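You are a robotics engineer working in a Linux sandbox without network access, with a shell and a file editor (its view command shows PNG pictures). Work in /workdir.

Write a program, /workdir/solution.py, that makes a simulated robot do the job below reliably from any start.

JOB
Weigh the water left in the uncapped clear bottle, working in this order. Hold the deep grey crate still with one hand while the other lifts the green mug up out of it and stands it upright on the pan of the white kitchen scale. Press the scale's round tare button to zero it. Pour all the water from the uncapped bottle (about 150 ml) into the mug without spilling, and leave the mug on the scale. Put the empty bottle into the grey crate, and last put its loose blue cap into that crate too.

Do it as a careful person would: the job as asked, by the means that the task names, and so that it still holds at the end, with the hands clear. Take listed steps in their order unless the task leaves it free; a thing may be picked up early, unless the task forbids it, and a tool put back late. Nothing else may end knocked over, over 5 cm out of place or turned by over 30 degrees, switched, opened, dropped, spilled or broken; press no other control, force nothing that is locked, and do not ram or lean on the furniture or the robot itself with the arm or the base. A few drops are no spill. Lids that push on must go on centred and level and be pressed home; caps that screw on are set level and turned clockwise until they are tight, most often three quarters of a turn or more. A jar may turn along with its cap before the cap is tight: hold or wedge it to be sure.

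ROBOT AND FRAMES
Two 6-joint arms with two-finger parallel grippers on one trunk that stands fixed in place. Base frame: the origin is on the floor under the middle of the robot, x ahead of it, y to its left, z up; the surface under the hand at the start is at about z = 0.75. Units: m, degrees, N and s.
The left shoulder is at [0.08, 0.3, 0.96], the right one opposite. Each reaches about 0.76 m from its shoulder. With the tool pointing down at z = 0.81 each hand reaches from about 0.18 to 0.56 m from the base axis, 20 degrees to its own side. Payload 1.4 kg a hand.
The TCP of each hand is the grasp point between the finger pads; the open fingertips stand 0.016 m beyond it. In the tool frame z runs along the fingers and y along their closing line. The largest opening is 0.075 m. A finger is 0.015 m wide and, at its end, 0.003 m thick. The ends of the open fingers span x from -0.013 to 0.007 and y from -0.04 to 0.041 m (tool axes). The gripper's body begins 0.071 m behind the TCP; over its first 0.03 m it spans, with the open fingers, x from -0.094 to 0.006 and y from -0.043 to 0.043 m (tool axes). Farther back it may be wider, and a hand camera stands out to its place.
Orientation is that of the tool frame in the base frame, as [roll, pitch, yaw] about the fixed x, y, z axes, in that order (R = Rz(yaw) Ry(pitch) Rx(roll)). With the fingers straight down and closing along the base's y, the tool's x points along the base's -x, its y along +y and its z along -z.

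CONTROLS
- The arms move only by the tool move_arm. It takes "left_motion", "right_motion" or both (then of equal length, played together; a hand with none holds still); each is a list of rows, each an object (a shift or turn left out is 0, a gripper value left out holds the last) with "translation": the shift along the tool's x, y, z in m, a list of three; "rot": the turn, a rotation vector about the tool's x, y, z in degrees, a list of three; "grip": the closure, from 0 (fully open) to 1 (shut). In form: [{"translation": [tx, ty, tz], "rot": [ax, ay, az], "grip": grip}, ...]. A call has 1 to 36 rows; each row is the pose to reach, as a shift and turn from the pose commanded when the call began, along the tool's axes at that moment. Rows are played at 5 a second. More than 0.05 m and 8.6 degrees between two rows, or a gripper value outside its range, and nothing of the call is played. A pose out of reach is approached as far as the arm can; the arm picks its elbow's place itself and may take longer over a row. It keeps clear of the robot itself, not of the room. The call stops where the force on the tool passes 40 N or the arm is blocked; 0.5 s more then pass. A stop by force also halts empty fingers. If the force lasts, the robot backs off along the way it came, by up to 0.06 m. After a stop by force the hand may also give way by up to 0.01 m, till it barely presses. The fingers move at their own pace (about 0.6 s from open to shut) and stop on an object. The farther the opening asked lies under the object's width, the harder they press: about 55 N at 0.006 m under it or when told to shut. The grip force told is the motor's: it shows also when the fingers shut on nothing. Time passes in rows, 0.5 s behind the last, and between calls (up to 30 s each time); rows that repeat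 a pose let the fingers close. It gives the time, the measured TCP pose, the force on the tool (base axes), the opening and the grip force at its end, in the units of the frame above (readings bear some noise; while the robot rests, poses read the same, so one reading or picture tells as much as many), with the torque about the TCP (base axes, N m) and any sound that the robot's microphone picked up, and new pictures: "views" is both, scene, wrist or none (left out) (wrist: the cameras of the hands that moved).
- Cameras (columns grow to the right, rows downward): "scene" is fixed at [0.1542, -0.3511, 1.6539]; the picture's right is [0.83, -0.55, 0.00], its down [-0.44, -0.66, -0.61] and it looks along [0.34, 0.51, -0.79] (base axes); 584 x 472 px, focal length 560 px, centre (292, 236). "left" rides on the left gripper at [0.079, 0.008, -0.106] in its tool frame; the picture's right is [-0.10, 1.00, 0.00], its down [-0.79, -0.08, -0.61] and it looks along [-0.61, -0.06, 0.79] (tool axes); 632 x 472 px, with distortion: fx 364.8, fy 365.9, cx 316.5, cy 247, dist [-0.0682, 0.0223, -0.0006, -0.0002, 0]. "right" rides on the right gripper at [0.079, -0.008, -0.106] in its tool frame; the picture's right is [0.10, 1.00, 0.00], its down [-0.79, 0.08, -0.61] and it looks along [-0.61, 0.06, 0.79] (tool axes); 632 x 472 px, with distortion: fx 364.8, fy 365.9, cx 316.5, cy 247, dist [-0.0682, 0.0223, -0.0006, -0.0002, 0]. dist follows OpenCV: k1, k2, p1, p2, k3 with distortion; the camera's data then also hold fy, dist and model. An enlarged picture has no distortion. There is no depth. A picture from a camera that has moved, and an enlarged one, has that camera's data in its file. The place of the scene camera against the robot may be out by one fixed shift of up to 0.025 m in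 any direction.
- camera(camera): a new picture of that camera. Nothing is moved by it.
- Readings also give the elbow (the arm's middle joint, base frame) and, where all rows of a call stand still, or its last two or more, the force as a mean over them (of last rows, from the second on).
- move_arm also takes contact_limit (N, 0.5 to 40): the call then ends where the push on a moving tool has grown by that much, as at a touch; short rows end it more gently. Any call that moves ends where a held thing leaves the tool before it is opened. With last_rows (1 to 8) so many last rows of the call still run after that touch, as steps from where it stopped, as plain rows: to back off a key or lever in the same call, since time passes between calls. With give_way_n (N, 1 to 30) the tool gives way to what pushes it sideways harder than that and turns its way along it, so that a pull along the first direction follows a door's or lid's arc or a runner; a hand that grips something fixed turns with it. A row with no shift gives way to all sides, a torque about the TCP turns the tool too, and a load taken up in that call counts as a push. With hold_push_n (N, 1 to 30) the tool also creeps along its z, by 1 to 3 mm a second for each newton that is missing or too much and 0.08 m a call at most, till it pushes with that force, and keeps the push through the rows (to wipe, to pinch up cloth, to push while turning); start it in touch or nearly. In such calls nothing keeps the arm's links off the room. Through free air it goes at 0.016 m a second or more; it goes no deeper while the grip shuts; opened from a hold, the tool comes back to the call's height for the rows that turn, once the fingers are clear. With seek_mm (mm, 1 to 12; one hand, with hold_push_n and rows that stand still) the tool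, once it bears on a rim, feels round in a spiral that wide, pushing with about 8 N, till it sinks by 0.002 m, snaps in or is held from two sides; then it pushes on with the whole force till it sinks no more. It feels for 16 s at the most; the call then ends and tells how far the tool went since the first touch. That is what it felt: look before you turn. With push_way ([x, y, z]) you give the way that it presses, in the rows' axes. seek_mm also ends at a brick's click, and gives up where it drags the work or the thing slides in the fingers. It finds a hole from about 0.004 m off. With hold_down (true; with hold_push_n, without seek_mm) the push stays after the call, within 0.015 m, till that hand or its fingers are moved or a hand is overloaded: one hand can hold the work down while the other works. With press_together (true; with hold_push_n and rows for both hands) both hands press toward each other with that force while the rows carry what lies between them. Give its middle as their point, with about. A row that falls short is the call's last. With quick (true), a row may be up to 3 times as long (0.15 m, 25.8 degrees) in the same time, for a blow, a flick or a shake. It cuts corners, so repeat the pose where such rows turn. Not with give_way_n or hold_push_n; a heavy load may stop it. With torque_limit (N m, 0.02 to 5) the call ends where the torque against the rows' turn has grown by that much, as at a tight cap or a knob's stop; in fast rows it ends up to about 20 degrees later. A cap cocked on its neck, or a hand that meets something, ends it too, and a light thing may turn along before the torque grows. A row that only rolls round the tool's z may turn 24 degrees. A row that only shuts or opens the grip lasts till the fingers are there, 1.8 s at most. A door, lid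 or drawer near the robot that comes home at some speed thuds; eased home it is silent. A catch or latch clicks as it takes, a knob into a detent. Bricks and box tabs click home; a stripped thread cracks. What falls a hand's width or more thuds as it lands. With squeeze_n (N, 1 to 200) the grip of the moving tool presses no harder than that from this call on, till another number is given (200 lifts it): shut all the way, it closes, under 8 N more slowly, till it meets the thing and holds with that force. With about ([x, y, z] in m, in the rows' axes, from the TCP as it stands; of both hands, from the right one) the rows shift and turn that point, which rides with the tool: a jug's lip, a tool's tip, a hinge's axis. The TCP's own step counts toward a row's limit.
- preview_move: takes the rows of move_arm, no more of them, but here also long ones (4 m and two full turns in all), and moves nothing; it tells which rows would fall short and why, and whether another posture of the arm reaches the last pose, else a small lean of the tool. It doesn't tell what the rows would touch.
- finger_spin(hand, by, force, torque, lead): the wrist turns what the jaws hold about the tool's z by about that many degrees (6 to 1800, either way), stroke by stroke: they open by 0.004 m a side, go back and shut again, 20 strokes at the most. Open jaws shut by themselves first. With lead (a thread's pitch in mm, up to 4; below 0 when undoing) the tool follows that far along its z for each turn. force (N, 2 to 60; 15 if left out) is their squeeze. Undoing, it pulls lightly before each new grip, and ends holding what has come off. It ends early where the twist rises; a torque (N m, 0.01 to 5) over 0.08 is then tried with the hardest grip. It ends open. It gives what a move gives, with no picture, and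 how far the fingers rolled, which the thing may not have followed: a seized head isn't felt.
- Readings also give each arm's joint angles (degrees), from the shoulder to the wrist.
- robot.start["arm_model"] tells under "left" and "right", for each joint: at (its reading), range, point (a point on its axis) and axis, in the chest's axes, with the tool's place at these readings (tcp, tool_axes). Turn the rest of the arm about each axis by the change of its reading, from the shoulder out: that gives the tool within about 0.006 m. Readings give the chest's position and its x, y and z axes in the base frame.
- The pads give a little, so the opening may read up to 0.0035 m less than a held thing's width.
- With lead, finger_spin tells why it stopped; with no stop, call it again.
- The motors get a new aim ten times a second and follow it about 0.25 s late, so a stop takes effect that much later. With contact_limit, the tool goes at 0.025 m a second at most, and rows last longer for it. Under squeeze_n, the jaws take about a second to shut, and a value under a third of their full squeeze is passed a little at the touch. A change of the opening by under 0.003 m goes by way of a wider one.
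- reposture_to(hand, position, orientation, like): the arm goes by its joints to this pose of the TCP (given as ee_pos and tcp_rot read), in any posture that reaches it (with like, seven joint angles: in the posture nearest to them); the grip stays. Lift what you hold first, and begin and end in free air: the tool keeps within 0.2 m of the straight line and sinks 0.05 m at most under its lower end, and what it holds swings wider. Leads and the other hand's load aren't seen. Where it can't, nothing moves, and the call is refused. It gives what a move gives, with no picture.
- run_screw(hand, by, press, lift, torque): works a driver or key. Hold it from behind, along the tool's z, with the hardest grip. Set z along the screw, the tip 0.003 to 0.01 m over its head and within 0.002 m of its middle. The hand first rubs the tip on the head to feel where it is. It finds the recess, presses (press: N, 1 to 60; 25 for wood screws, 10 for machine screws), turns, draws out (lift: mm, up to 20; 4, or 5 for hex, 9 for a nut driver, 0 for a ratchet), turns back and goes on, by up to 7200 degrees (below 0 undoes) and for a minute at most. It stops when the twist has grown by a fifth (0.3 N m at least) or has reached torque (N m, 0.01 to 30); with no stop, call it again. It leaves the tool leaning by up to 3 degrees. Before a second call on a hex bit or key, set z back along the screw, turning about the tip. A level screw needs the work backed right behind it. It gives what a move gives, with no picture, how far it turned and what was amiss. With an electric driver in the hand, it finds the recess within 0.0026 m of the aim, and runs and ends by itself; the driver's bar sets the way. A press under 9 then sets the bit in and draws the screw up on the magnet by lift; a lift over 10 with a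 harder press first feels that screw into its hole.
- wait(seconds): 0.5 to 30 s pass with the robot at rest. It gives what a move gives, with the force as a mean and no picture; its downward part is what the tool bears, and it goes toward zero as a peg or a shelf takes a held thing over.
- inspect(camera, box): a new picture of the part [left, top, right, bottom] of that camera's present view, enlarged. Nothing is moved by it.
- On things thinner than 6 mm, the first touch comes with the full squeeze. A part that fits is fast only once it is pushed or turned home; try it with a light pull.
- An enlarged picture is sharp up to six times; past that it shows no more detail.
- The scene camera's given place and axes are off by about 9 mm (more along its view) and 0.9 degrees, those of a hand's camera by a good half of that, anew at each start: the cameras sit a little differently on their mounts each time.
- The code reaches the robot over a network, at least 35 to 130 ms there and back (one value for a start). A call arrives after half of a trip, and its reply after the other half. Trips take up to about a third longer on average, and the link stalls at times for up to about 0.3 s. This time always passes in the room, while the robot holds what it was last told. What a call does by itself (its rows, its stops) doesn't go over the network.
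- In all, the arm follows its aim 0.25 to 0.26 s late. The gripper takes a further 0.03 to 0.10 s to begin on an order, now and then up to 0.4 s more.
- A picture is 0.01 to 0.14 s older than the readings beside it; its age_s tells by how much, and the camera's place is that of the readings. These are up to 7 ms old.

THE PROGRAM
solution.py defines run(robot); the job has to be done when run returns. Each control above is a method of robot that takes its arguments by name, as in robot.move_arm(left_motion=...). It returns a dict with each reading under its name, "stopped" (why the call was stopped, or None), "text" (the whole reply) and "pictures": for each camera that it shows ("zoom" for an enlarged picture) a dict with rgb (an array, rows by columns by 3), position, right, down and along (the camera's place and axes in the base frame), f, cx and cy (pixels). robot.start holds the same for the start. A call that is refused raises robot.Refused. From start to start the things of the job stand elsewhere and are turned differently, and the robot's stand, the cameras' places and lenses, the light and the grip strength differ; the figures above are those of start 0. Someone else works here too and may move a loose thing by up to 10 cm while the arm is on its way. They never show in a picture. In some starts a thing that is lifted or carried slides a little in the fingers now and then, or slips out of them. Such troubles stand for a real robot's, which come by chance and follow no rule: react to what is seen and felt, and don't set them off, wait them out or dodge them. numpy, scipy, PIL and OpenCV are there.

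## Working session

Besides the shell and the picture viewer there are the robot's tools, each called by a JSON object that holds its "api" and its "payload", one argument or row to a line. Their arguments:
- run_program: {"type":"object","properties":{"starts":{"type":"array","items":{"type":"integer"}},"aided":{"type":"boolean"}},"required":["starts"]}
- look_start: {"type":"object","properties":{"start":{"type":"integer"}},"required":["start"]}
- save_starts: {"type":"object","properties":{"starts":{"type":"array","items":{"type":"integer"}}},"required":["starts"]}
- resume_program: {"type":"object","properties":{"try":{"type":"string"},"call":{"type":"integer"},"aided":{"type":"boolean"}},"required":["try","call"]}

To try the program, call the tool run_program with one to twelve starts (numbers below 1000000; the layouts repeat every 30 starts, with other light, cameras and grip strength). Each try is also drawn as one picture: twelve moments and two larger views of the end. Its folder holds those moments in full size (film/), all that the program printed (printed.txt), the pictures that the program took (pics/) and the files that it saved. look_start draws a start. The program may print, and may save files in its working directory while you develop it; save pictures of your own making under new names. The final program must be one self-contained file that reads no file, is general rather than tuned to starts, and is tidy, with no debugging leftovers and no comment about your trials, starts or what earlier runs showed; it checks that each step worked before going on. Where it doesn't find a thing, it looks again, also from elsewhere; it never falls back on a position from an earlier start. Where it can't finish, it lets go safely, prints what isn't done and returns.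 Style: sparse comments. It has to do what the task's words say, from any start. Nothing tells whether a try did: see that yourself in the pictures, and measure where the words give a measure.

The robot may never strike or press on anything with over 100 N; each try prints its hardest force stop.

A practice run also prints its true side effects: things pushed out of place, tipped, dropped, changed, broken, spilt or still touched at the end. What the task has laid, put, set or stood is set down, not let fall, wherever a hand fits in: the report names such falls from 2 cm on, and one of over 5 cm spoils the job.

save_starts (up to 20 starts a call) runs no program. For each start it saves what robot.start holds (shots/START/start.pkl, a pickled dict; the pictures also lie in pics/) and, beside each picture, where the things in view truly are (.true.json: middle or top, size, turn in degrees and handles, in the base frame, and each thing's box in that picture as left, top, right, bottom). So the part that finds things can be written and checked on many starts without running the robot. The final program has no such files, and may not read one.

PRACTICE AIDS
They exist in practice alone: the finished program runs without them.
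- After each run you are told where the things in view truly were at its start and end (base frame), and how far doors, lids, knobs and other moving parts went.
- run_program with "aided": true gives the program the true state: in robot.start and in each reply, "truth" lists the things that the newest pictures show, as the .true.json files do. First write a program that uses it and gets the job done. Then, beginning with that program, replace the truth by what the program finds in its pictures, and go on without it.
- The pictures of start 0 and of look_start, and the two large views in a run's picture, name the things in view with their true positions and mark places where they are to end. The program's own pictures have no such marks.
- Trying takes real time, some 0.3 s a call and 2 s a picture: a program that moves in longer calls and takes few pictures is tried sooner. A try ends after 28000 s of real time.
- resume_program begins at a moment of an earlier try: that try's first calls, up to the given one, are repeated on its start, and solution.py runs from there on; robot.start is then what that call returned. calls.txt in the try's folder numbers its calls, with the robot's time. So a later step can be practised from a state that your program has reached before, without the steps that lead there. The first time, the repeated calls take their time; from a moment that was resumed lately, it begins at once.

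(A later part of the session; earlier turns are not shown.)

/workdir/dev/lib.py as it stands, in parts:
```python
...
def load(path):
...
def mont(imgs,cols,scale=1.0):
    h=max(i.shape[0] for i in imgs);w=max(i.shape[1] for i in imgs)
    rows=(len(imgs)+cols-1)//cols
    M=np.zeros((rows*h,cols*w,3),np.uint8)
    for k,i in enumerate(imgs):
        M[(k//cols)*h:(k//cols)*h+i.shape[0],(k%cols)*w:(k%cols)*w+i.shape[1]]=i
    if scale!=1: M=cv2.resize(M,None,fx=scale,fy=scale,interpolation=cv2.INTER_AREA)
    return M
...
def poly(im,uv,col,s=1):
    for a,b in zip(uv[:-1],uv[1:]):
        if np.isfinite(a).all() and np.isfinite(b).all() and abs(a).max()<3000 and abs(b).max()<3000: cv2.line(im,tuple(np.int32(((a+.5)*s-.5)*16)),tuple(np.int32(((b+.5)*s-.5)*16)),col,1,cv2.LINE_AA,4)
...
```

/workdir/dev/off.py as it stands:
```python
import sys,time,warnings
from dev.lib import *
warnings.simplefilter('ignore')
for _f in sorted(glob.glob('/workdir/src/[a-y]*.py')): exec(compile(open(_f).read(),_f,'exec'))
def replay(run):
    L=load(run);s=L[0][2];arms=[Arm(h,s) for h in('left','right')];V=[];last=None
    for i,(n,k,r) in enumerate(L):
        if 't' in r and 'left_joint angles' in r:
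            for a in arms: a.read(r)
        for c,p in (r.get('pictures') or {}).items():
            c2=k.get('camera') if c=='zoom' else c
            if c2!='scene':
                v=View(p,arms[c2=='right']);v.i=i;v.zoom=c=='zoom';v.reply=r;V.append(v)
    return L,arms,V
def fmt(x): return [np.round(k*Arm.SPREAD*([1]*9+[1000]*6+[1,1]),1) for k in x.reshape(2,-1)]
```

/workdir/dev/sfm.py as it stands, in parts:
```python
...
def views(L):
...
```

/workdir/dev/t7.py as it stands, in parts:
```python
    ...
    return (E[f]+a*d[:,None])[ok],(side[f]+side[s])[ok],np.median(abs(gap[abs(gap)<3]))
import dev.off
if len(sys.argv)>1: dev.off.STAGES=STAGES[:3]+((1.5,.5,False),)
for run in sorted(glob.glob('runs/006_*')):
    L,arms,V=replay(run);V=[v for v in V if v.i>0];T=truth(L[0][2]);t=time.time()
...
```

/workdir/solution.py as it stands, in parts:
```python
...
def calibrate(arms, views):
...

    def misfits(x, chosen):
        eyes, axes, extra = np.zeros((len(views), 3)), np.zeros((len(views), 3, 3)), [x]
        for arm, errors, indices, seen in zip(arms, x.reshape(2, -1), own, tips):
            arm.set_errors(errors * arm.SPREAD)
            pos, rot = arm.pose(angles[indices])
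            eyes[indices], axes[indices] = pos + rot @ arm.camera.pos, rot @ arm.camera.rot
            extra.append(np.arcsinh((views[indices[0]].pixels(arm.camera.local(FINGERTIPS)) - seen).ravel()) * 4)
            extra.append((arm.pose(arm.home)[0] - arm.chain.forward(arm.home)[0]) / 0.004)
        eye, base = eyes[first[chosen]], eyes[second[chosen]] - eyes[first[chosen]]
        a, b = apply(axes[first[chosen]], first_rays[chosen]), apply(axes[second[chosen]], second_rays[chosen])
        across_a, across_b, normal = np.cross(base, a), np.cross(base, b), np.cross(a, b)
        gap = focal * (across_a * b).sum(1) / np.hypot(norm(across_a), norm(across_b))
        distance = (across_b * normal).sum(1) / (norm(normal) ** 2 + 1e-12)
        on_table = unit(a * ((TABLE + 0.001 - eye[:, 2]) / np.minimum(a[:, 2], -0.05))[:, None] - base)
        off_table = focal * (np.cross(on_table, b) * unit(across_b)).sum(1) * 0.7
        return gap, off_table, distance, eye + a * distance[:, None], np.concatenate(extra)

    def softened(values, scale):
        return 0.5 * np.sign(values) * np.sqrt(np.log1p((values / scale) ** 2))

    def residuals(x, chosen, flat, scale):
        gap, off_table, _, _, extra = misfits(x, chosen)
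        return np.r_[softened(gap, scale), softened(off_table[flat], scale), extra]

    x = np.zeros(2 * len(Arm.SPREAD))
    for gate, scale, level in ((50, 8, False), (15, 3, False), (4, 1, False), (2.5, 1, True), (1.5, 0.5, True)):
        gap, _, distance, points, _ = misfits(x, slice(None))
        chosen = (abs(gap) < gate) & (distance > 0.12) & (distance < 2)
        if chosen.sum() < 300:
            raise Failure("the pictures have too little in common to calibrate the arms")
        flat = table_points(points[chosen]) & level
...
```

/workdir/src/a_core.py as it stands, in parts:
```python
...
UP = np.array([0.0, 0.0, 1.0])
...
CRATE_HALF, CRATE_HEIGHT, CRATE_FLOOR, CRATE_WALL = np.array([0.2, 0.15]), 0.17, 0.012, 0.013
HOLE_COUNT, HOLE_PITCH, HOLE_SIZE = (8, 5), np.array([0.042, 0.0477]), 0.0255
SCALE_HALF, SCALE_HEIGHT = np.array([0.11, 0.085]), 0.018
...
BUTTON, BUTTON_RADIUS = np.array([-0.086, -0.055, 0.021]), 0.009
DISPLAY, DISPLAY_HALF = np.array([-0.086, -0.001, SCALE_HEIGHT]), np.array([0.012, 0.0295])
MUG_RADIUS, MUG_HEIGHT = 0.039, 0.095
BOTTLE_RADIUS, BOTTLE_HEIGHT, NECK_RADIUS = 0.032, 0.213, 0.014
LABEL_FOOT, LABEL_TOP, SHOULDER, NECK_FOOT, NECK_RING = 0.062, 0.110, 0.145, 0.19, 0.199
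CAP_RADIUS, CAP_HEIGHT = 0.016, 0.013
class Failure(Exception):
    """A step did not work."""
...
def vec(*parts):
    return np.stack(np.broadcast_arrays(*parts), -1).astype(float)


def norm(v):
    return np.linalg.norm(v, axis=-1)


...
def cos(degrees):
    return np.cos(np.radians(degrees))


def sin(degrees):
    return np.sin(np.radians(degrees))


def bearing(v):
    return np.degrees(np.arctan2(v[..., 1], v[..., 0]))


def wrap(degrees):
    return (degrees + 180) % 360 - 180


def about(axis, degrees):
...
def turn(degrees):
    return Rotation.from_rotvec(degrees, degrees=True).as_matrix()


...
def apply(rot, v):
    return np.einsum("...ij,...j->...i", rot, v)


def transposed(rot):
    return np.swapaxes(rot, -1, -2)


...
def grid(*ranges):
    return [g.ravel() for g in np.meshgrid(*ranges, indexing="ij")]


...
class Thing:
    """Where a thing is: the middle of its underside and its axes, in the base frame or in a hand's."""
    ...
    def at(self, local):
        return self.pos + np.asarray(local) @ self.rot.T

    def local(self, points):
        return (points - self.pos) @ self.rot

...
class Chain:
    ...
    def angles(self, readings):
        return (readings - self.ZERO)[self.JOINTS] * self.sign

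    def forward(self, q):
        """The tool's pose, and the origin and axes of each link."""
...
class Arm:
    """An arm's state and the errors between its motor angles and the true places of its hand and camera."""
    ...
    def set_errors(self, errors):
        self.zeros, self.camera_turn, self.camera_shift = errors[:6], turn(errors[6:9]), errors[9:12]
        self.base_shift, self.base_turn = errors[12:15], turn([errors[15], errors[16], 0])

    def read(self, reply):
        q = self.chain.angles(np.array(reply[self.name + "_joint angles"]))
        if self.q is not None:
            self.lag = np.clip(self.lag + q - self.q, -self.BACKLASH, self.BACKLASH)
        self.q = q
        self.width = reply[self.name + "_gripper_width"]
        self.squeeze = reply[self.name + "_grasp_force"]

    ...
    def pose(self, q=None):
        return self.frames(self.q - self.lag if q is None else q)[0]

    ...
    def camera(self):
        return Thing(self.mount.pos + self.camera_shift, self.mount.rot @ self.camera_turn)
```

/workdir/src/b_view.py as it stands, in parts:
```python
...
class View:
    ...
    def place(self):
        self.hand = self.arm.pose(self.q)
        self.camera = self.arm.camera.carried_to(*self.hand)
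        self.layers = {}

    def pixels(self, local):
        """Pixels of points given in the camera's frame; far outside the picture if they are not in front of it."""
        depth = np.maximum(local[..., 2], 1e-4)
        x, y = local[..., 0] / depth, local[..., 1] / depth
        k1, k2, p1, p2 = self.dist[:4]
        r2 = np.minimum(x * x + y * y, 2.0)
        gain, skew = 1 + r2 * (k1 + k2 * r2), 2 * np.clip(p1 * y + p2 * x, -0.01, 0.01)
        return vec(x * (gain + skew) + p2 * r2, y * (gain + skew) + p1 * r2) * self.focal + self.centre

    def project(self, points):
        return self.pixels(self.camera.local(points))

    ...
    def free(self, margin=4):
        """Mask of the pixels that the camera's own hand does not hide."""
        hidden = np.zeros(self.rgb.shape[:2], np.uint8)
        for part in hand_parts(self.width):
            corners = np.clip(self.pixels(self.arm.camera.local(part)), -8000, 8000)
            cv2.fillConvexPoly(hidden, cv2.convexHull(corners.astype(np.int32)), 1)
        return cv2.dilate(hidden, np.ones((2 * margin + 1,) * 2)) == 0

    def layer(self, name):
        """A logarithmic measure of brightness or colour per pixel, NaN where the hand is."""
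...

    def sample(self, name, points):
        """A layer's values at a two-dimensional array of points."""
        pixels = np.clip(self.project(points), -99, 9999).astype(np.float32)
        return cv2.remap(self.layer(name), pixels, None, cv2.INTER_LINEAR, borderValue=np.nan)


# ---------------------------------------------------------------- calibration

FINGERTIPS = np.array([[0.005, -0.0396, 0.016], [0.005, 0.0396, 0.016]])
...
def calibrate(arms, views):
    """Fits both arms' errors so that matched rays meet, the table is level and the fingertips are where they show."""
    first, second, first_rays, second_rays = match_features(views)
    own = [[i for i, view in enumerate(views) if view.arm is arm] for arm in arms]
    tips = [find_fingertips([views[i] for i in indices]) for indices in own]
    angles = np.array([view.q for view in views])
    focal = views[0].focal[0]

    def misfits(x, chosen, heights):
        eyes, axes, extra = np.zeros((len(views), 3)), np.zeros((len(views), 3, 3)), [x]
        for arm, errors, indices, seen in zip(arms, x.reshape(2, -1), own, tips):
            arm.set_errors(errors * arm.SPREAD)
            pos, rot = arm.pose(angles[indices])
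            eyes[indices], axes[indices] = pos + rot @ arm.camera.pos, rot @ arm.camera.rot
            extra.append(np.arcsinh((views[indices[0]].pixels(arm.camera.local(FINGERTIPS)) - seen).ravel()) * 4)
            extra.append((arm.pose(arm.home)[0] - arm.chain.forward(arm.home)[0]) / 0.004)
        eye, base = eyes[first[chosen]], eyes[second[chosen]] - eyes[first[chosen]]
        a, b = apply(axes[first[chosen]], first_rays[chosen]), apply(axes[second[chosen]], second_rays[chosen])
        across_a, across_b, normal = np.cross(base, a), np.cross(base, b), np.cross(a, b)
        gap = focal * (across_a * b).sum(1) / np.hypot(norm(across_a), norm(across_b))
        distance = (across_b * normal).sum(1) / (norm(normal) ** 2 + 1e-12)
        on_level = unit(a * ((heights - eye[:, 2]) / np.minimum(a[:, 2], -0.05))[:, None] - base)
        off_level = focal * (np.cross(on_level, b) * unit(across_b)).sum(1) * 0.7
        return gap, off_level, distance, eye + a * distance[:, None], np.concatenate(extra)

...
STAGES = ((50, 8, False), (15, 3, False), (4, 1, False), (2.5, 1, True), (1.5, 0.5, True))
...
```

```bash
cd /workdir && python - <<'EOF'
s=open('src/b_view.py').read()
a=s.index('    def misfits(x, chosen, heights):')
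s=s[:a]+'''    def misfits(x, chosen):
        eyes, axes, priors = np.zeros((len(views), 3)), np.zeros((len(views), 3, 3)), [x]
        for arm, errors, indices, seen in zip(arms, x.reshape(2, -1), own, tips):
            arm.set_errors(errors * arm.SPREAD)
            pos, rot = arm.pose(angles[indices])
            eyes[indices], axes[indices] = pos + rot @ arm.camera.pos, rot @ arm.camera.rot
            priors.append(np.arcsinh((views[indices[0]].pixels(arm.camera.local(FINGERTIPS)) - seen).ravel()) * 4)
            priors.append((arm.pose(arm.home)[0] - arm.chain.forward(arm.home)[0]) / 0.004)
        base = eyes[second[chosen]] - eyes[first[chosen]]
        a, b = apply(axes[first[chosen]], first_rays[chosen]), apply(axes[second[chosen]], second_rays[chosen])
        across_a, across_b, normal = np.cross(base, a), np.cross(base, b), np.cross(a, b)
        gap = views[0].focal[0] * (across_a * b).sum(1) / np.hypot(norm(across_a), norm(across_b))
        return gap, (across_b * normal).sum(1) / (norm(normal) ** 2 + 1e-12), np.concatenate(priors)

    def residuals(x, chosen, scale):
        gap, _, priors = misfits(x, chosen)
        return np.r_[0.5 * np.sign(gap) * np.sqrt(np.log1p((gap / scale) ** 2)), priors]

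    x = np.zeros(2 * len(Arm.SPREAD))
    for gate, scale in ((50, 8), (15, 3), (4, 1), (1.5, 0.5)):
        gap, distance, _ = misfits(x, slice(None))
        chosen = (abs(gap) < gate) & (distance > 0.12) & (distance < 2)
        if chosen.sum() < 300:
            raise Failure("the pictures have too little in common to calibrate the arms")
        x = least_squares(residuals, x, args=(chosen, scale), max_nfev=20).x
    misfits(x, chosen)
    for view in views:
        view.place()
    return x
'''
s=s.replace("    focal = views[0].focal[0]\n","").replace("so that matched rays meet, the table is level and the fingertips","so that matched rays meet and the fingertips")
open('src/b_view.py','w').write(s)
s=open('dev/t7.py').read()
s=s.replace("import dev.off\nif len(sys.argv)>1: dev.off.STAGES=STAGES[:3]+((1.5,.5,False),)\n","")
open('dev/t7.py','w').write(s)
EOF
python dev/t7.py > /dev/null
cat >> dev/off.py <<'EOF'
def survey(run):
    L,arms,V=replay(run);V=[v for v in V if v.i>0]
    if not os.path.exists(run+'/x.pkl'): pickle.dump(calibrate(arms,V[:20]),open(run+'/x.pkl','wb'))
    x=pickle.load(open(run+'/x.pkl','rb'))
    for a,e in zip(arms,x.reshape(2,-1)): a.set_errors(e*a.SPREAD)
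    for v in V: v.place()
    return L,arms,V
def true_things(r):
    T={}
    for t in r['truth']:
        if 'centre' in t: T[t['name']]=t
    o={}
    for k,n,dy in(('crate','spare crate',0),('scale','kitchen scale',90),('mug','mug',0),('bottle','water bottle',0),('cap','lid',0)):
        if n in T:
            t=T[n];o[k]=Thing(vec(*t['centre'][:2],t['foot_top_z'][0]),about('z',float(t['yaw']+dy)))
            if k=='mug': o[k].pos=o[k].at([-0.019,0,0])
    return o
def crop(v,p,size,out=200):
    c=v.project(np.array(p));w=365*size/norm(p-v.camera.pos)
    M=np.array([[out/w,0,out/2-c[0]*out/w],[0,out/w,out/2-c[1]*out/w]])
    return cv2.warpAffine(v.rgb,M,(out,out),flags=cv2.INTER_CUBIC),M
def sees(v,p):
    c=v.project(np.array(p)).round().astype(int);return 0<=c[0]<632 and 0<=c[1]<472 and v.free()[c[1],c[0]]
EOF
cat > dev/t8.py <<'EOF'
from dev.off import *
name,h,size=sys.argv[1],float(sys.argv[2]),float(sys.argv[3]);ims=[]
for run in sorted(glob.glob('runs/006_*'))[int(sys.argv[4])::2]:
    L,arms,V=survey(run);p=true_things(L[0][2])[name].at([0,0,h])
    row=[lab(crop(v,p,size,240)[0],v.arm.name[0]+str(v.i)) for v in sorted(V,key=lambda v:norm(v.camera.pos-p)) if sees(v,p)][:8]
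    ims+=row+[np.zeros((240,240,3),np.uint8)]*(8-len(row))
cv2.imwrite('dev/a.png',mont(ims,8))
EOF
python dev/t8.py bottle 0.11 0.26 0
```

```text
(no output)
```

View /workdir/dev/a.png

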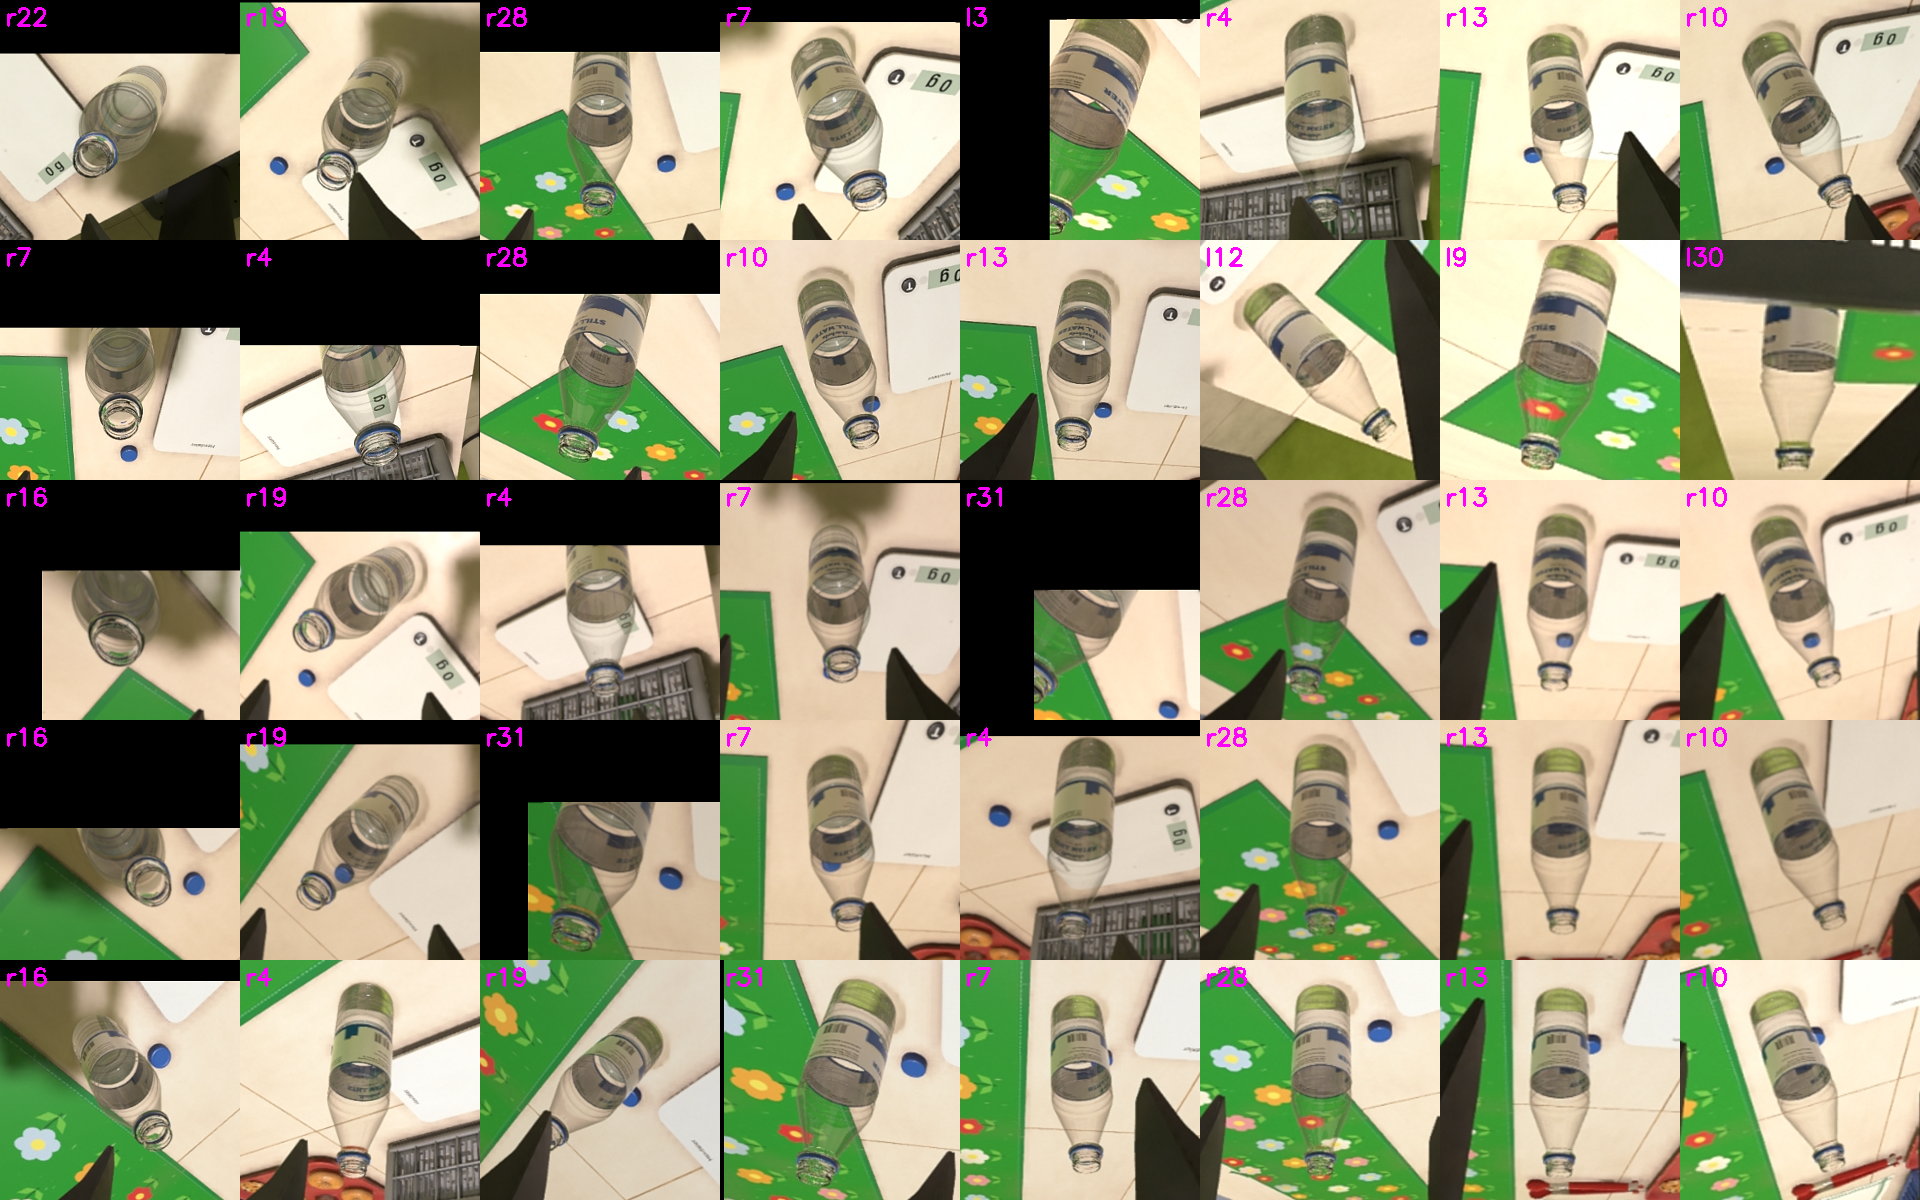

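```bash
cd /workdir && python dev/t8.py mug 0.06 0.17 1 && python -c "
import cv2;a=cv2.imread('dev/a.png');cv2.imwrite('dev/b.png',a[:960])" && python dev/t8.py scale 0.018 0.28 0 && python -c "
import cv2,numpy as np;a=cv2.imread('dev/a.png');cv2.imwrite('dev/a.png',np.vstack([cv2.imread('dev/b.png'),a[:480]]))"
```

```text
(no output)
```

View /workdir/dev/a.png

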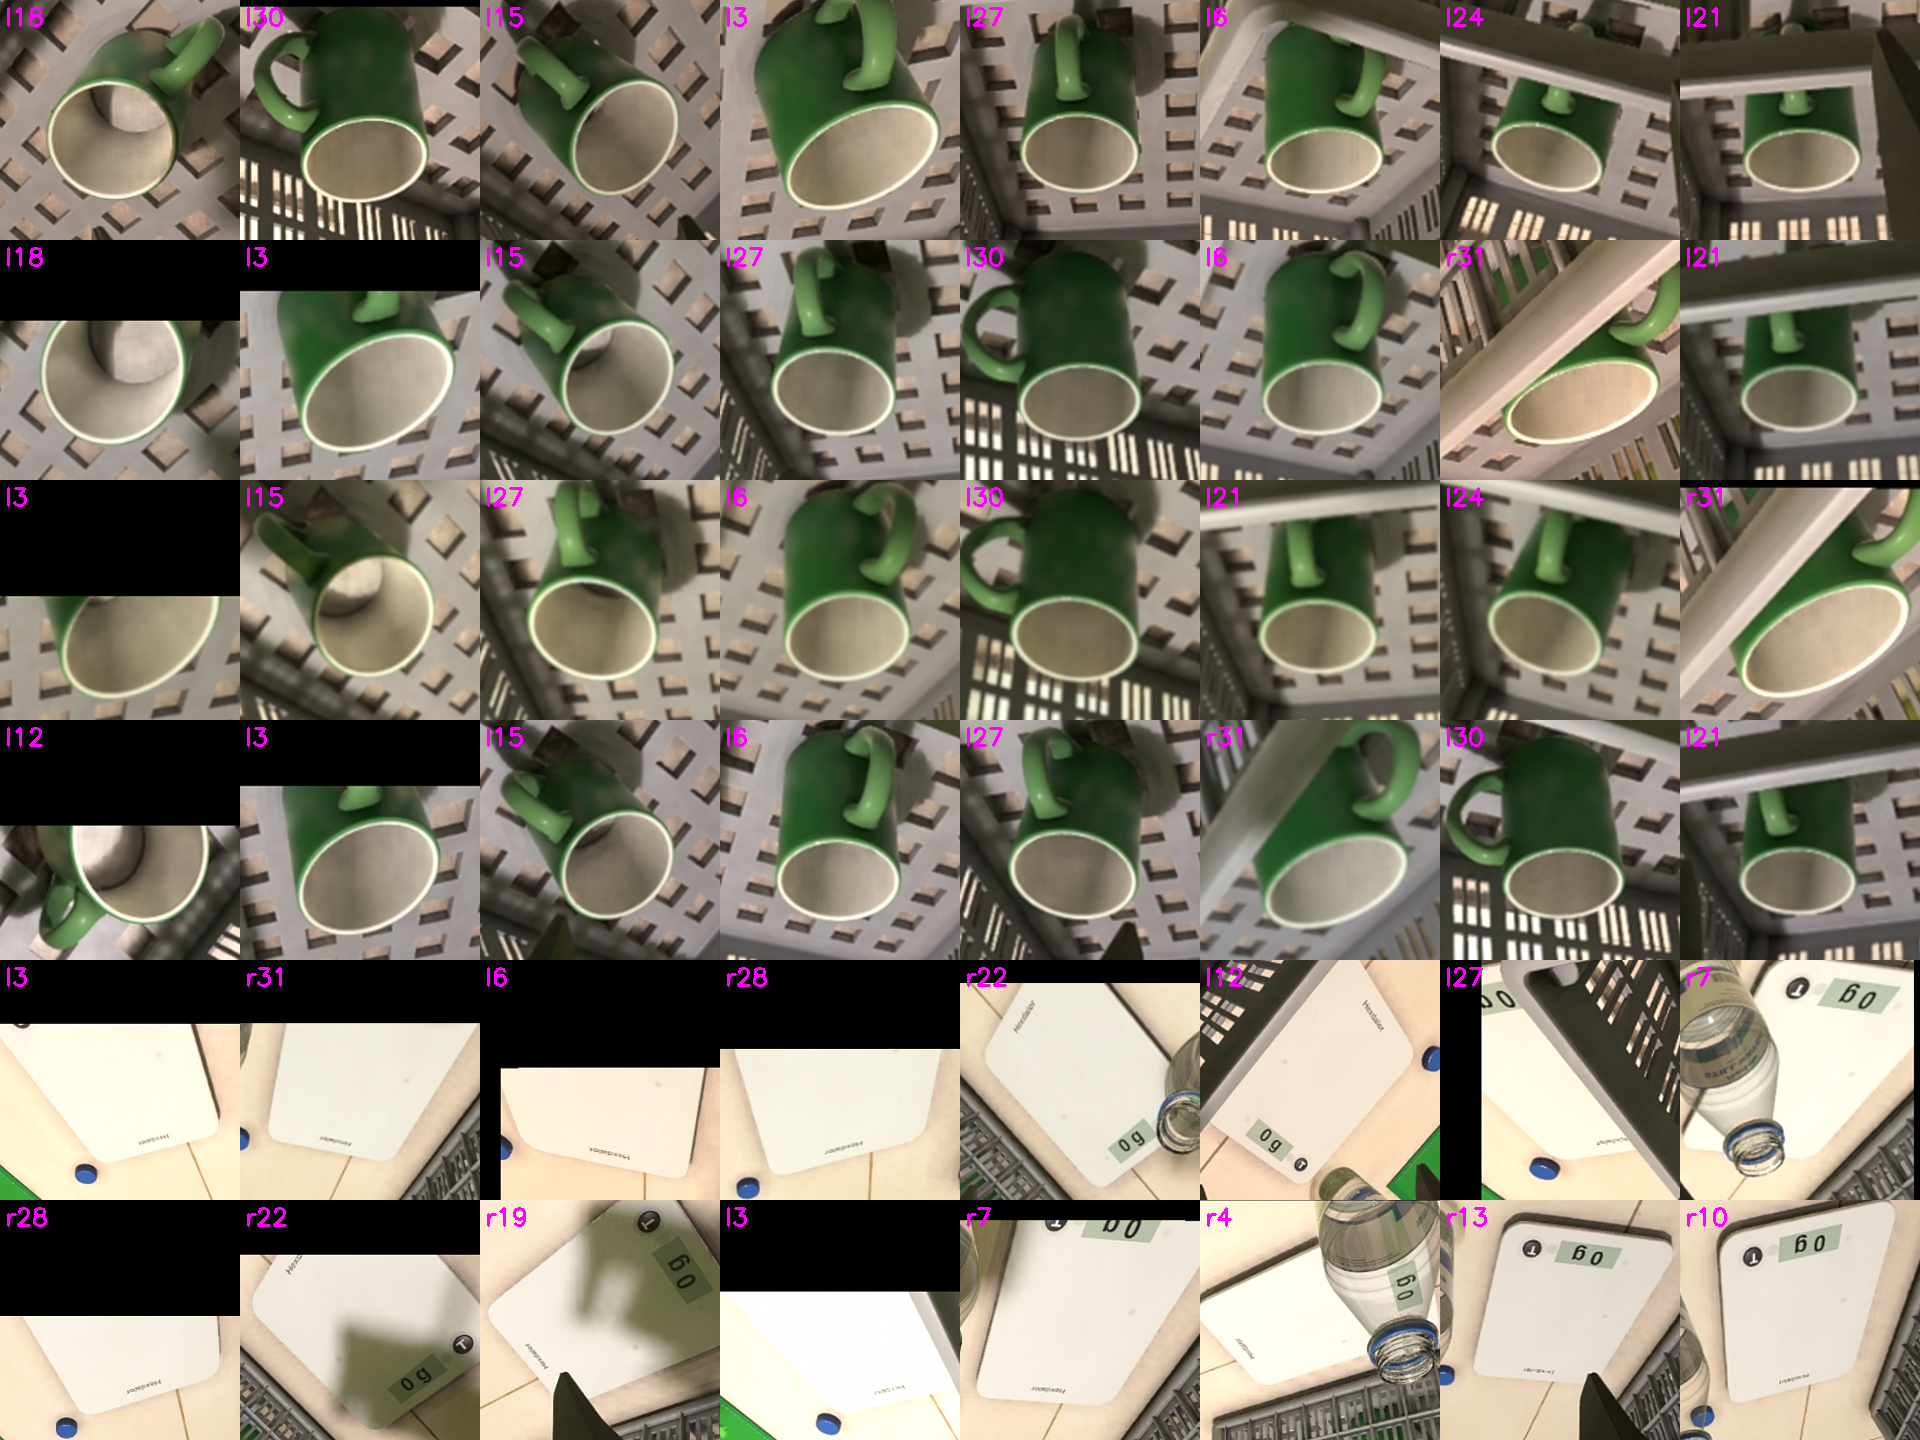

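```bash
cd /workdir && cat > src/c_find.py <<'EOF'


# ---------------------------------------------------------------- finding things
# A model lists pairs of points on a thing, the first of which shows more of a layer than the second.
# Round things are given with x toward the camera; side is the angle from there to their outline.

def arc(radius, height, angles):
    return vec(radius * cos(angles), radius * sin(angles), height)


def rectangle(centre, half, count):
    """Points on the sides of a level rectangle and the outward directions there."""
    along, side = grid(np.linspace(-0.75, 0.75, count), np.arange(0, 360, 90))
    outward = arc(1, 0, side)
    return centre + (outward + arc(along, 0, side + 90)) * [*half, 0], outward


def across(points, direction, gap):
    return points + gap * direction, points - gap * direction


def flanks(radius, heights, side, gap):
    """Pairs just inside and just outside a round thing's outline."""
    angle, index = grid((-side, side), np.arange(len(heights)))
    radius = np.broadcast_to(radius, len(heights))[index]
    return arc(radius - gap, heights[index], angle), arc(radius + gap, heights[index], angle)


NEAR, FAR, ROUND = np.linspace(-60, 60, 8), np.linspace(120, 240, 8), np.arange(0, 360, 30)


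def crate_model(gap, side):
    holes = vec(*grid(*[(np.arange(n) - (n - 1) / 2) * pitch for n, pitch in zip(HOLE_COUNT, HOLE_PITCH)]), CRATE_FLOOR)
    inward = arc(1, 0, np.r_[0:40, 2:42] * 90)
    rim, outward = rectangle(UP * CRATE_HEIGHT, CRATE_HALF - CRATE_WALL, 8)
    return [("warm", 0.1, *across(np.r_[holes, holes] - inward * HOLE_SIZE / 2, inward, gap)),
            ("light", 0.3, rim + outward * min(gap, 0.005), rim - outward * gap - UP * gap)]


def scale_model(gap, side):
    return [("light", 0.2, *across(*rectangle(DISPLAY, DISPLAY_HALF, 4), gap)),
            ("light", 0.5, *across(BUTTON + arc(BUTTON_RADIUS, 0, ROUND), arc(1, 0, ROUND), min(gap, 0.005))),
            ("warm", 0.1, *across(*rectangle(UP * SCALE_HEIGHT, SCALE_HALF, 4), gap))]


def mug_model(gap, side):
    lip = MUG_RADIUS - 0.0022
    return [("green", 0.25, *flanks(MUG_RADIUS, np.linspace(0.012, 0.085, 8), side, gap)),
            ("green", 0.25, arc(MUG_RADIUS, MUG_HEIGHT - 0.002 - gap, NEAR), arc(MUG_RADIUS - gap, MUG_HEIGHT, NEAR)),
            ("green", 0.25, arc(MUG_RADIUS, gap + 0.002, NEAR), arc(MUG_RADIUS + gap, 0, NEAR)),
            ("light", 0.3, arc(lip, MUG_HEIGHT, ROUND), arc(lip + 0.002 + gap, MUG_HEIGHT, ROUND)),
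            ("light", 0.3, arc(lip, MUG_HEIGHT, ROUND), arc(lip - 0.002 - gap, MUG_HEIGHT, ROUND))]


def handle_model(gap, side):
    angle, flank = grid(np.linspace(-65, 65, 9), (-1, 1))
    bow = vec(MUG_RADIUS + 0.033 * cos(angle), 0, 0.052 + 0.03 * sin(angle))
    return [("green", 0.25, bow, bow + vec(0, flank * 0.014, 0)), ("green", 0.25, bow, bow + vec(0.014 * cos(angle), 0, 0))]


def bottle_model(gap, side):
    label, rest = np.linspace(LABEL_FOOT + 0.004, LABEL_TOP - 0.004, 8), np.r_[0.015, 0.03, 0.045, 0.125, 0.14]
    return [("light", 0.3, *flanks(BOTTLE_RADIUS, label, side, gap)[::-1]),
            ("light", 0.3, *flanks(BOTTLE_RADIUS, rest, side, gap)[::-1]),
            ("light", 0.3, *across(arc(BOTTLE_RADIUS, LABEL_FOOT, NEAR), -UP, gap)),
            ("light", 0.3, *across(arc(BOTTLE_RADIUS, LABEL_TOP, FAR), UP, gap)),
            ("light", 0.3, *flanks(NECK_RADIUS + 0.001, np.linspace(NECK_RING, BOTTLE_HEIGHT - 0.002, 3), side, gap)[::-1]),
            ("blue", 0.2, arc(NECK_RADIUS + 0.001, NECK_RING, NEAR), arc(NECK_RADIUS + 0.003 + gap, NECK_RING - gap, NEAR))]


def cap_model(gap, side):
    return [("blue", 0.5, *flanks(CAP_RADIUS, np.array([0.003, 0.01]), side, gap)),
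            ("blue", 0.5, arc(CAP_RADIUS, gap, NEAR), arc(CAP_RADIUS + gap, 0, NEAR)),
            ("blue", 0.5, *across(arc(CAP_RADIUS, CAP_HEIGHT, FAR), -arc(1, 0, FAR), gap))]


@dataclass
class Kind:
    model: callable
    distance: callable
    radius: float
    step: float
    pivot: np.ndarray
    least: float


def likeness(model, radius, view, pos, rot, gap):
    """For a batch of poses, from -1 to 1: how well the view agrees with the model; hidden pairs count as 0."""
    side = 90
    if radius:
        eye = apply(transposed(rot), view.camera.pos - pos)
        rot = rot @ about("z", bearing(eye))
        side = np.degrees(np.arccos(min(radius / np.median(norm(eye[:, :2])), 0.9)))
    origin, axes = np.float32(view.camera.local(pos)), np.float32(view.camera.rot.T @ rot)
    agreement = []
    for layer, contrast, *pair in model(gap, side):
        more, less = (view.sample(layer, origin[:, None] + np.float32(points) @ transposed(axes)) for points in pair)
        agreement.append(np.nan_to_num(np.tanh((more - less) / contrast)))
    return np.hstack(agreement).mean(1)


def best_pose(kind, views, pos, rot, gap):
    rot = np.broadcast_to(rot, (len(pos), 3, 3))
    scores = np.array([likeness(kind.model, kind.radius, view, pos, rot, gap) for view in views])
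    best = scores.sum(0).argmax()
    return Thing(pos[best], rot[best], scores[:, best].max()), best


def refine(kind, views, thing, shifts, turns, pivot=None):
    """Pattern search along the given shifts and turns (rows of vectors), in ever finer steps."""
    pivot = kind.pivot if pivot is None else pivot
    moves = np.array(list(product((0, -1, 1), repeat=len(shifts) + len(turns))))
    for size in (1, 0.5, 0.25, 0.125):
        for _ in range(8):
            rot = turn(size * moves[:, len(shifts):] @ np.reshape(turns, (-1, 3))) @ thing.rot
            pos = thing.at(pivot) + size * moves[:, :len(shifts)] @ shifts - rot @ pivot
            thing, best = best_pose(kind, views, pos, rot, max(kind.step * size, 0.0015))
            if best == 0:
                break
    return thing


def search(kind, views, centre, reach, yaws=(0.0,)):
    """The best place for an upright thing within reach (x, y) of centre."""
    x, y, yaw = grid(*[np.arange(-r, r + 1e-6, kind.step * 1.2) for r in np.broadcast_to(reach, 2)], yaws)
    rot = about("z", yaw)
    pos = centre + vec(x, y, 0) + kind.pivot - rot @ kind.pivot
    found = [best_pose(kind, views, pos[i:i + 8000], rot[i:i + 8000], kind.step)[0] for i in range(0, len(pos), 8000)]
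    thing = best_pose(kind, views, np.array([t.pos for t in found]), np.array([t.rot for t in found]), kind.step)[0]
    return refine(kind, views, thing, np.eye(3)[:2] * kind.step, [] if kind.radius else [UP * 2])


def handle_yaw(mug, views):
    rot = about("z", np.arange(0, 360, 4.0))
    pos = np.tile(mug.pos, (len(rot), 1))
    return rot[sum(likeness(handle_model, 0, view, pos, rot, 0) for view in views).argmax()]


KINDS = {"crate": Kind(crate_model, None, 0, 0.007, np.zeros(3), 0.3),
         "scale": Kind(scale_model, None, 0, 0.006, DISPLAY, 0.3),
         "mug": Kind(mug_model, None, MUG_RADIUS, 0.006, np.zeros(3), 0.3),
         "bottle": Kind(bottle_model, None, BOTTLE_RADIUS, 0.004, np.zeros(3), 0.3),
         "cap": Kind(cap_model, None, CAP_RADIUS, 0.006, np.zeros(3), 0.3)}
EOF
python - <<'EOF'
s=open('/workdir/src/b_view.py').read()
a=s.index('    def sample(');b=s.index('# ---------------------------------------------------------------- calibration')
s=s[:a]+'''    def sample(self, name, local):
        """A layer's values at a two-dimensional array of points in the camera's frame."""
        pixels = np.float32(np.clip(self.pixels(local), -99, 9999))
        return cv2.remap(self.layer(name), pixels, None, cv2.INTER_LINEAR, borderValue=np.nan)


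'''+s[b:]
s=s.replace('''        k1, k2, p1, p2 = self.dist[:4]
        r2 = np.minimum(x * x + y * y, 2.0)
        gain, skew = 1 + r2 * (k1 + k2 * r2), 2 * np.clip(p1 * y + p2 * x, -0.01, 0.01)
        return vec(x * (gain + skew) + p2 * r2, y * (gain + skew) + p1 * r2) * self.focal + self.centre
''','''        k1, k2, p1, p2, fx, fy, cx, cy = np.r_[self.dist[:4], self.focal, self.centre].tolist()
        r2 = np.minimum(x * x + y * y, 2.0)
        gain = 1 + r2 * (k1 + k2 * r2) + 2 * np.clip(p1 * y + p2 * x, -0.01, 0.01)
        return np.stack([(x * gain + p2 * r2) * fx + cx, (y * gain + p1 * r2) * fy + cy], -1)
''')
open('/workdir/src/b_view.py','w').write(s)
EOF
cat > dev/t9.py <<'EOF'
from dev.off import *
for run in sorted(glob.glob('runs/006_*')):
    L,arms,V=survey(run);T=true_things(L[0][2]);Lv=[v for v in V if v.arm.side>0];Rv=[v for v in V if v.arm.side<0];o=[]
    for k,vs,c,r,yaws in(('crate',Lv,(.52,.24,.75),.13,np.arange(-16,17,4.)),('scale',V,(.48,-.06,.75),.15,np.arange(-30,31,15.)),('mug',Lv,(.48,.2,.762),.17,[0.]),('bottle',Rv,(.46,-.2,.75),.22,[0.]),('cap',Rv,(.55,-.18,.75),.24,[0.])):
        t=time.time();th=search(KINDS[k],vs,vec(*c),r,yaws)
        if k=='mug': th.rot=handle_yaw(th,vs)
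        e=(th.pos-T[k].pos)*1000;z=refine(KINDS[k],vs,th,np.eye(3)*.002,[])
        o.append(f"{k} {e[0]:5.1f} {e[1]:5.1f} z{(z.pos-th.pos)[2]*1000:4.1f} "+(f"{wrap(th.yaw-T[k].yaw):4.1f} " if k in('crate','scale','mug') else '')+f"s{th.score:.2f} {time.time()-t:.1f}s")
    print(run[14:].ljust(2),'|'.join(o))
EOF
python dev/t9.py
```

```text
0  crate  -2.4  -3.7 z 0.8  0.2 s0.43 0.8s|scale  -0.3   0.1 z-0.5  0.0 s0.68 0.7s|mug  -1.9  -1.0 z 0.8  0.0 s0.64 0.2s|bottle   2.2  -0.0 z 0.0 s0.65 0.5s|cap  -4.3  -0.5 z-4.3 s0.43 0.2s
10 crate  -1.1  -2.9 z-0.5 -0.2 s0.42 0.6s|scale  -0.6  -0.7 z-1.5 -0.5 s0.68 0.7s|mug  -0.0  -0.2 z-0.2 -4.0 s0.65 0.2s|bottle   0.6  -0.4 z-0.0 s0.70 0.5s|cap  -5.1  -0.5 z-5.2 s0.40 0.2s
12 crate  -0.2  -3.7 z 0.5  0.0 s0.43 0.9s|scale   0.1  -0.7 z-0.3 -0.5 s0.72 0.7s|mug   0.7  -1.0 z-0.2  4.0 s0.69 0.2s|bottle   3.2  -0.7 z 2.5 s0.74 0.6s|cap  -3.2  -0.5 z-4.7 s0.44 0.2s
15 crate  -3.3  -4.1 z-0.2  0.0 s0.44 0.6s|scale  -2.2   0.1 z 0.0 -0.2 s0.73 0.7s|mug  -1.9  -1.4 z 0.5  4.0 s0.67 0.2s|bottle   0.9   0.4 z 3.0 s0.71 0.5s|cap  -7.8  -0.1 z-4.5 s0.36 0.2s
17 crate  -0.3  -1.9 z 0.0 -0.2 s0.40 0.7s|scale  -0.6  -1.5 z-2.8 -0.5 s0.60 0.7s|mug   0.7   0.9 z-0.3  4.0 s0.64 0.2s|bottle   0.2  -2.5 z 0.3 s0.70 0.5s|cap  -8.1  -2.0 z-5.2 s0.35 0.2s
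18 crate  -2.1  -2.3 z 0.0  0.5 s0.44 0.6s|scale   0.1  -1.0 z-0.8  0.0 s0.66 0.7s|mug  -0.6  -0.6 z 0.3  0.0 s0.60 0.2s|bottle   3.8  -0.8 z 2.5 s0.65 0.6s|cap  -3.2  -1.6 z-5.0 s0.36 0.2s
3  crate  -0.7  -3.3 z 1.2  0.0 s0.43 0.7s|scale  -0.3   0.8 z-0.2 -0.2 s0.63 0.7s|mug   0.3  -0.6 z 1.0  4.0 s0.69 0.2s|bottle   0.9   1.0 z 1.5 s0.68 0.5s|cap  -4.8   0.6 z-5.0 s0.40 0.2s
6  crate   0.2  -4.5 z 2.2 -0.2 s0.46 0.5s|scale   0.5  -1.1 z 0.0 -0.2 s0.68 0.6s|mug   1.1  -1.8 z 0.8  4.0 s0.62 0.2s|bottle   0.9  -0.6 z 0.5 s0.66 0.5s|cap  -2.8  -1.3 z-3.2 s0.36 0.2s
7  crate   0.2  -3.3 z 0.5  0.0 s0.41 0.6s|scale   1.2   0.8 z-0.2 -0.2 s0.70 1.1s|mug   0.3  -0.6 z 0.2  4.0 s0.64 0.3s|bottle   2.9   0.8 z 2.7 s0.65 0.6s|cap  -0.6   0.3 z-5.2 s0.45 0.2s
8  crate   0.5  -3.1 z 1.7  0.2 s0.41 0.6s|scale   0.8  -0.3 z-1.0  0.0 s0.65 0.7s|mug   0.2  -0.6 z 0.5  4.0 s0.60 0.2s|bottle   1.3  -0.0 z 2.0 s0.58 0.5s|cap  -1.0  -0.9 z-3.5 s0.43 0.3s
```

```bash
cd /workdir && cat > dev/t10.py <<'EOF'
from dev.off import *
ims=[]
for run in sorted(glob.glob('runs/006_*'))[:3]:
    L,arms,V=survey(run);c=true_things(L[0][2])['cap'];p=c.at([0,0,.006])
    for v in [v for v in sorted(V,key=lambda v:norm(v.camera.pos-p)) if sees(v,p) and v.arm.side<0][:6]:
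        im,M=crop(v,p,.07,300);im=im[:,:,::-1].copy()
        for h in(0,.013): poly(im,v.project(c.at(arc(.016,h,np.arange(0,361,15))))@M[:,:2].T+M[:,2],(0,255,255))
        ims.append(im);u=v.project(c.at([0,0,.013])).round().astype(int);print(v.rgb[u[1],u[0]],end='')
cv2.imwrite('dev/a.png',mont(ims,6))
EOF
python dev/t10.py
```

```text
[ 62 104 176][ 56  99 167][ 57 101 173][ 58 100 171][ 50  97 171][ 57 104 179][ 57  90 151][ 56  90 151][136 117  97][ 55  92 161][ 59  95 158][ 70  89 134][36 50 56][ 58 103 184][ 59 101 172][ 64 105 177][ 58 100 172][ 58 100 173]
```

View /workdir/dev/a.png

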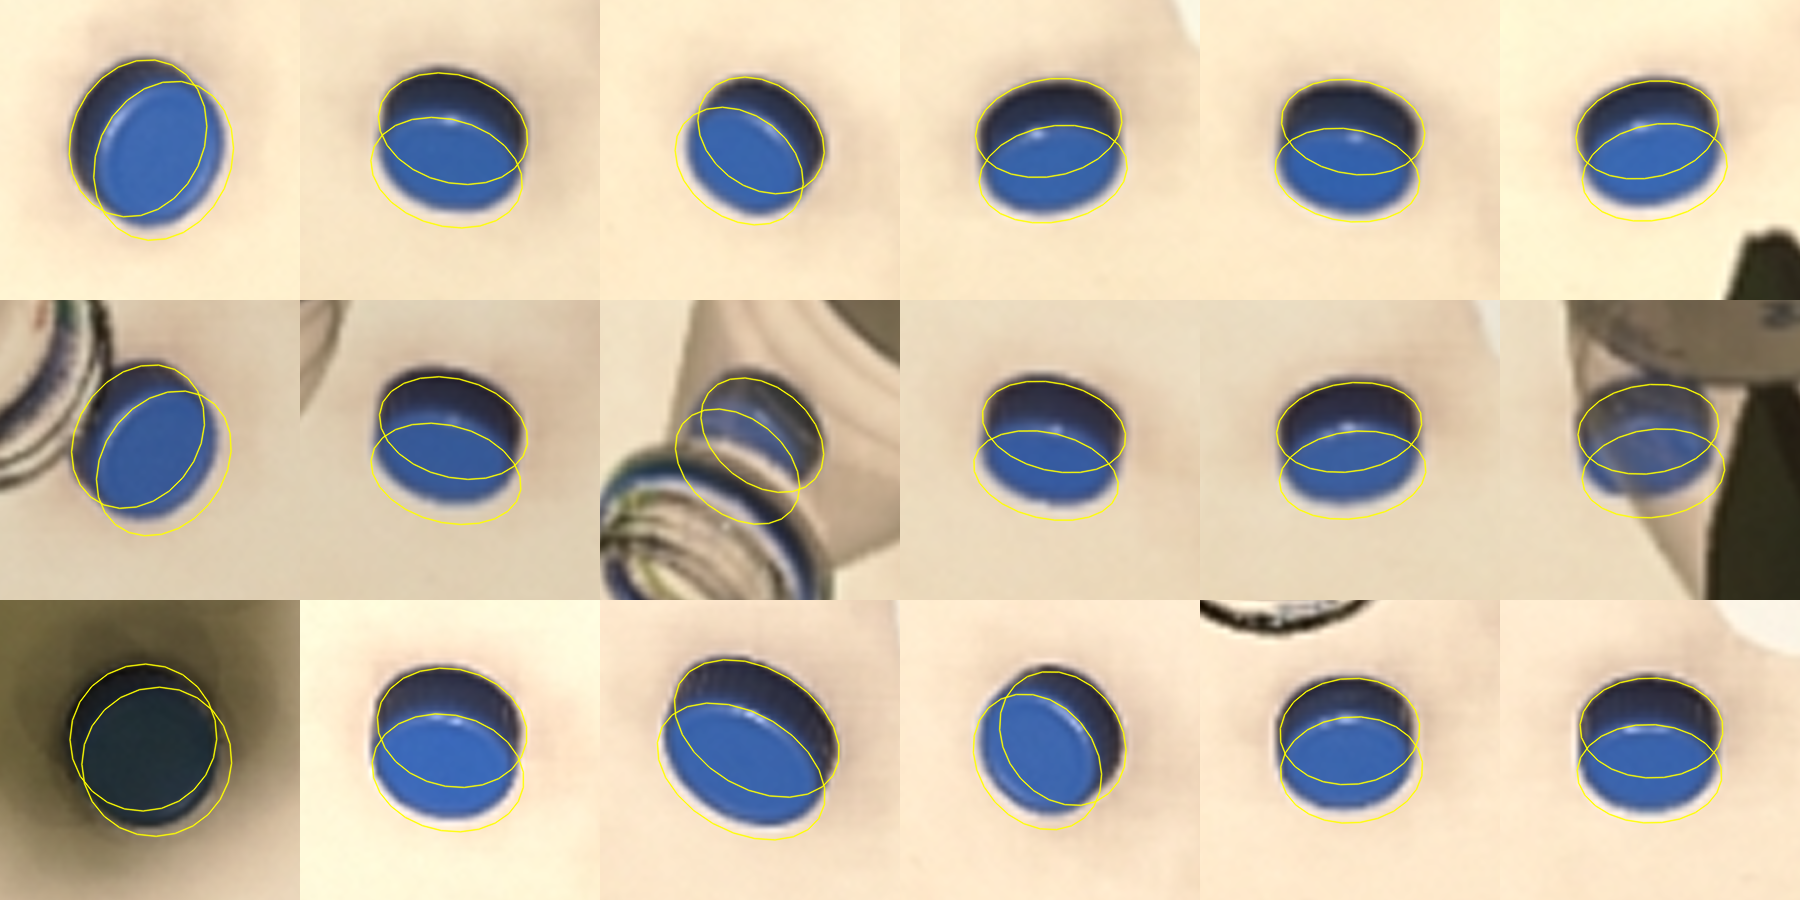

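```bash
cd /workdir && python - <<'EOF'
s=open('/workdir/src/c_find.py').read()
a=s.index('def cap_model');b=s.index('@dataclass')
s=s[:a]+'''def cap_model(gap, side):
    top, wide = CAP_HEIGHT - 0.0015, np.linspace(100, 260, 12)
    return [("light", 0.5, *flanks(CAP_RADIUS, np.array([0.003, 0.008]), side, gap)[::-1]),
            ("light", 0.5, arc(CAP_RADIUS + gap, 0, NEAR), arc(CAP_RADIUS, gap, NEAR)),
            ("blue", 0.4, *across(arc(CAP_RADIUS - 0.0012, top, wide), -arc(1, 0, wide), gap)),
            ("blue", 0.4, arc(0.006, top, NEAR), arc(CAP_RADIUS + 0.004 + gap, 0, NEAR))]


'''+s[b:]
open('/workdir/src/c_find.py','w').write(s)
EOF
python dev/t9.py | cut -d'|' -f5
```

```text
cap  -0.6   0.3 z-1.3 s0.86 0.2s
cap  -2.1  -0.5 z-2.0 s0.79 0.2s
cap  -0.2  -0.5 z-1.0 s0.90 0.2s
cap  -3.3   0.6 z-1.5 s0.83 0.2s
cap  -3.6  -2.0 z-2.5 s0.75 0.2s
cap   0.5  -0.9 z-1.5 s0.83 0.2s
cap  -0.6   1.1 z-1.7 s0.80 0.2s
cap   0.9  -0.5 z 0.2 s0.79 0.2s
cap   2.4   1.1 z 0.5 s0.84 0.3s
cap   2.0  -0.9 z-0.3 s0.83 0.2s
```

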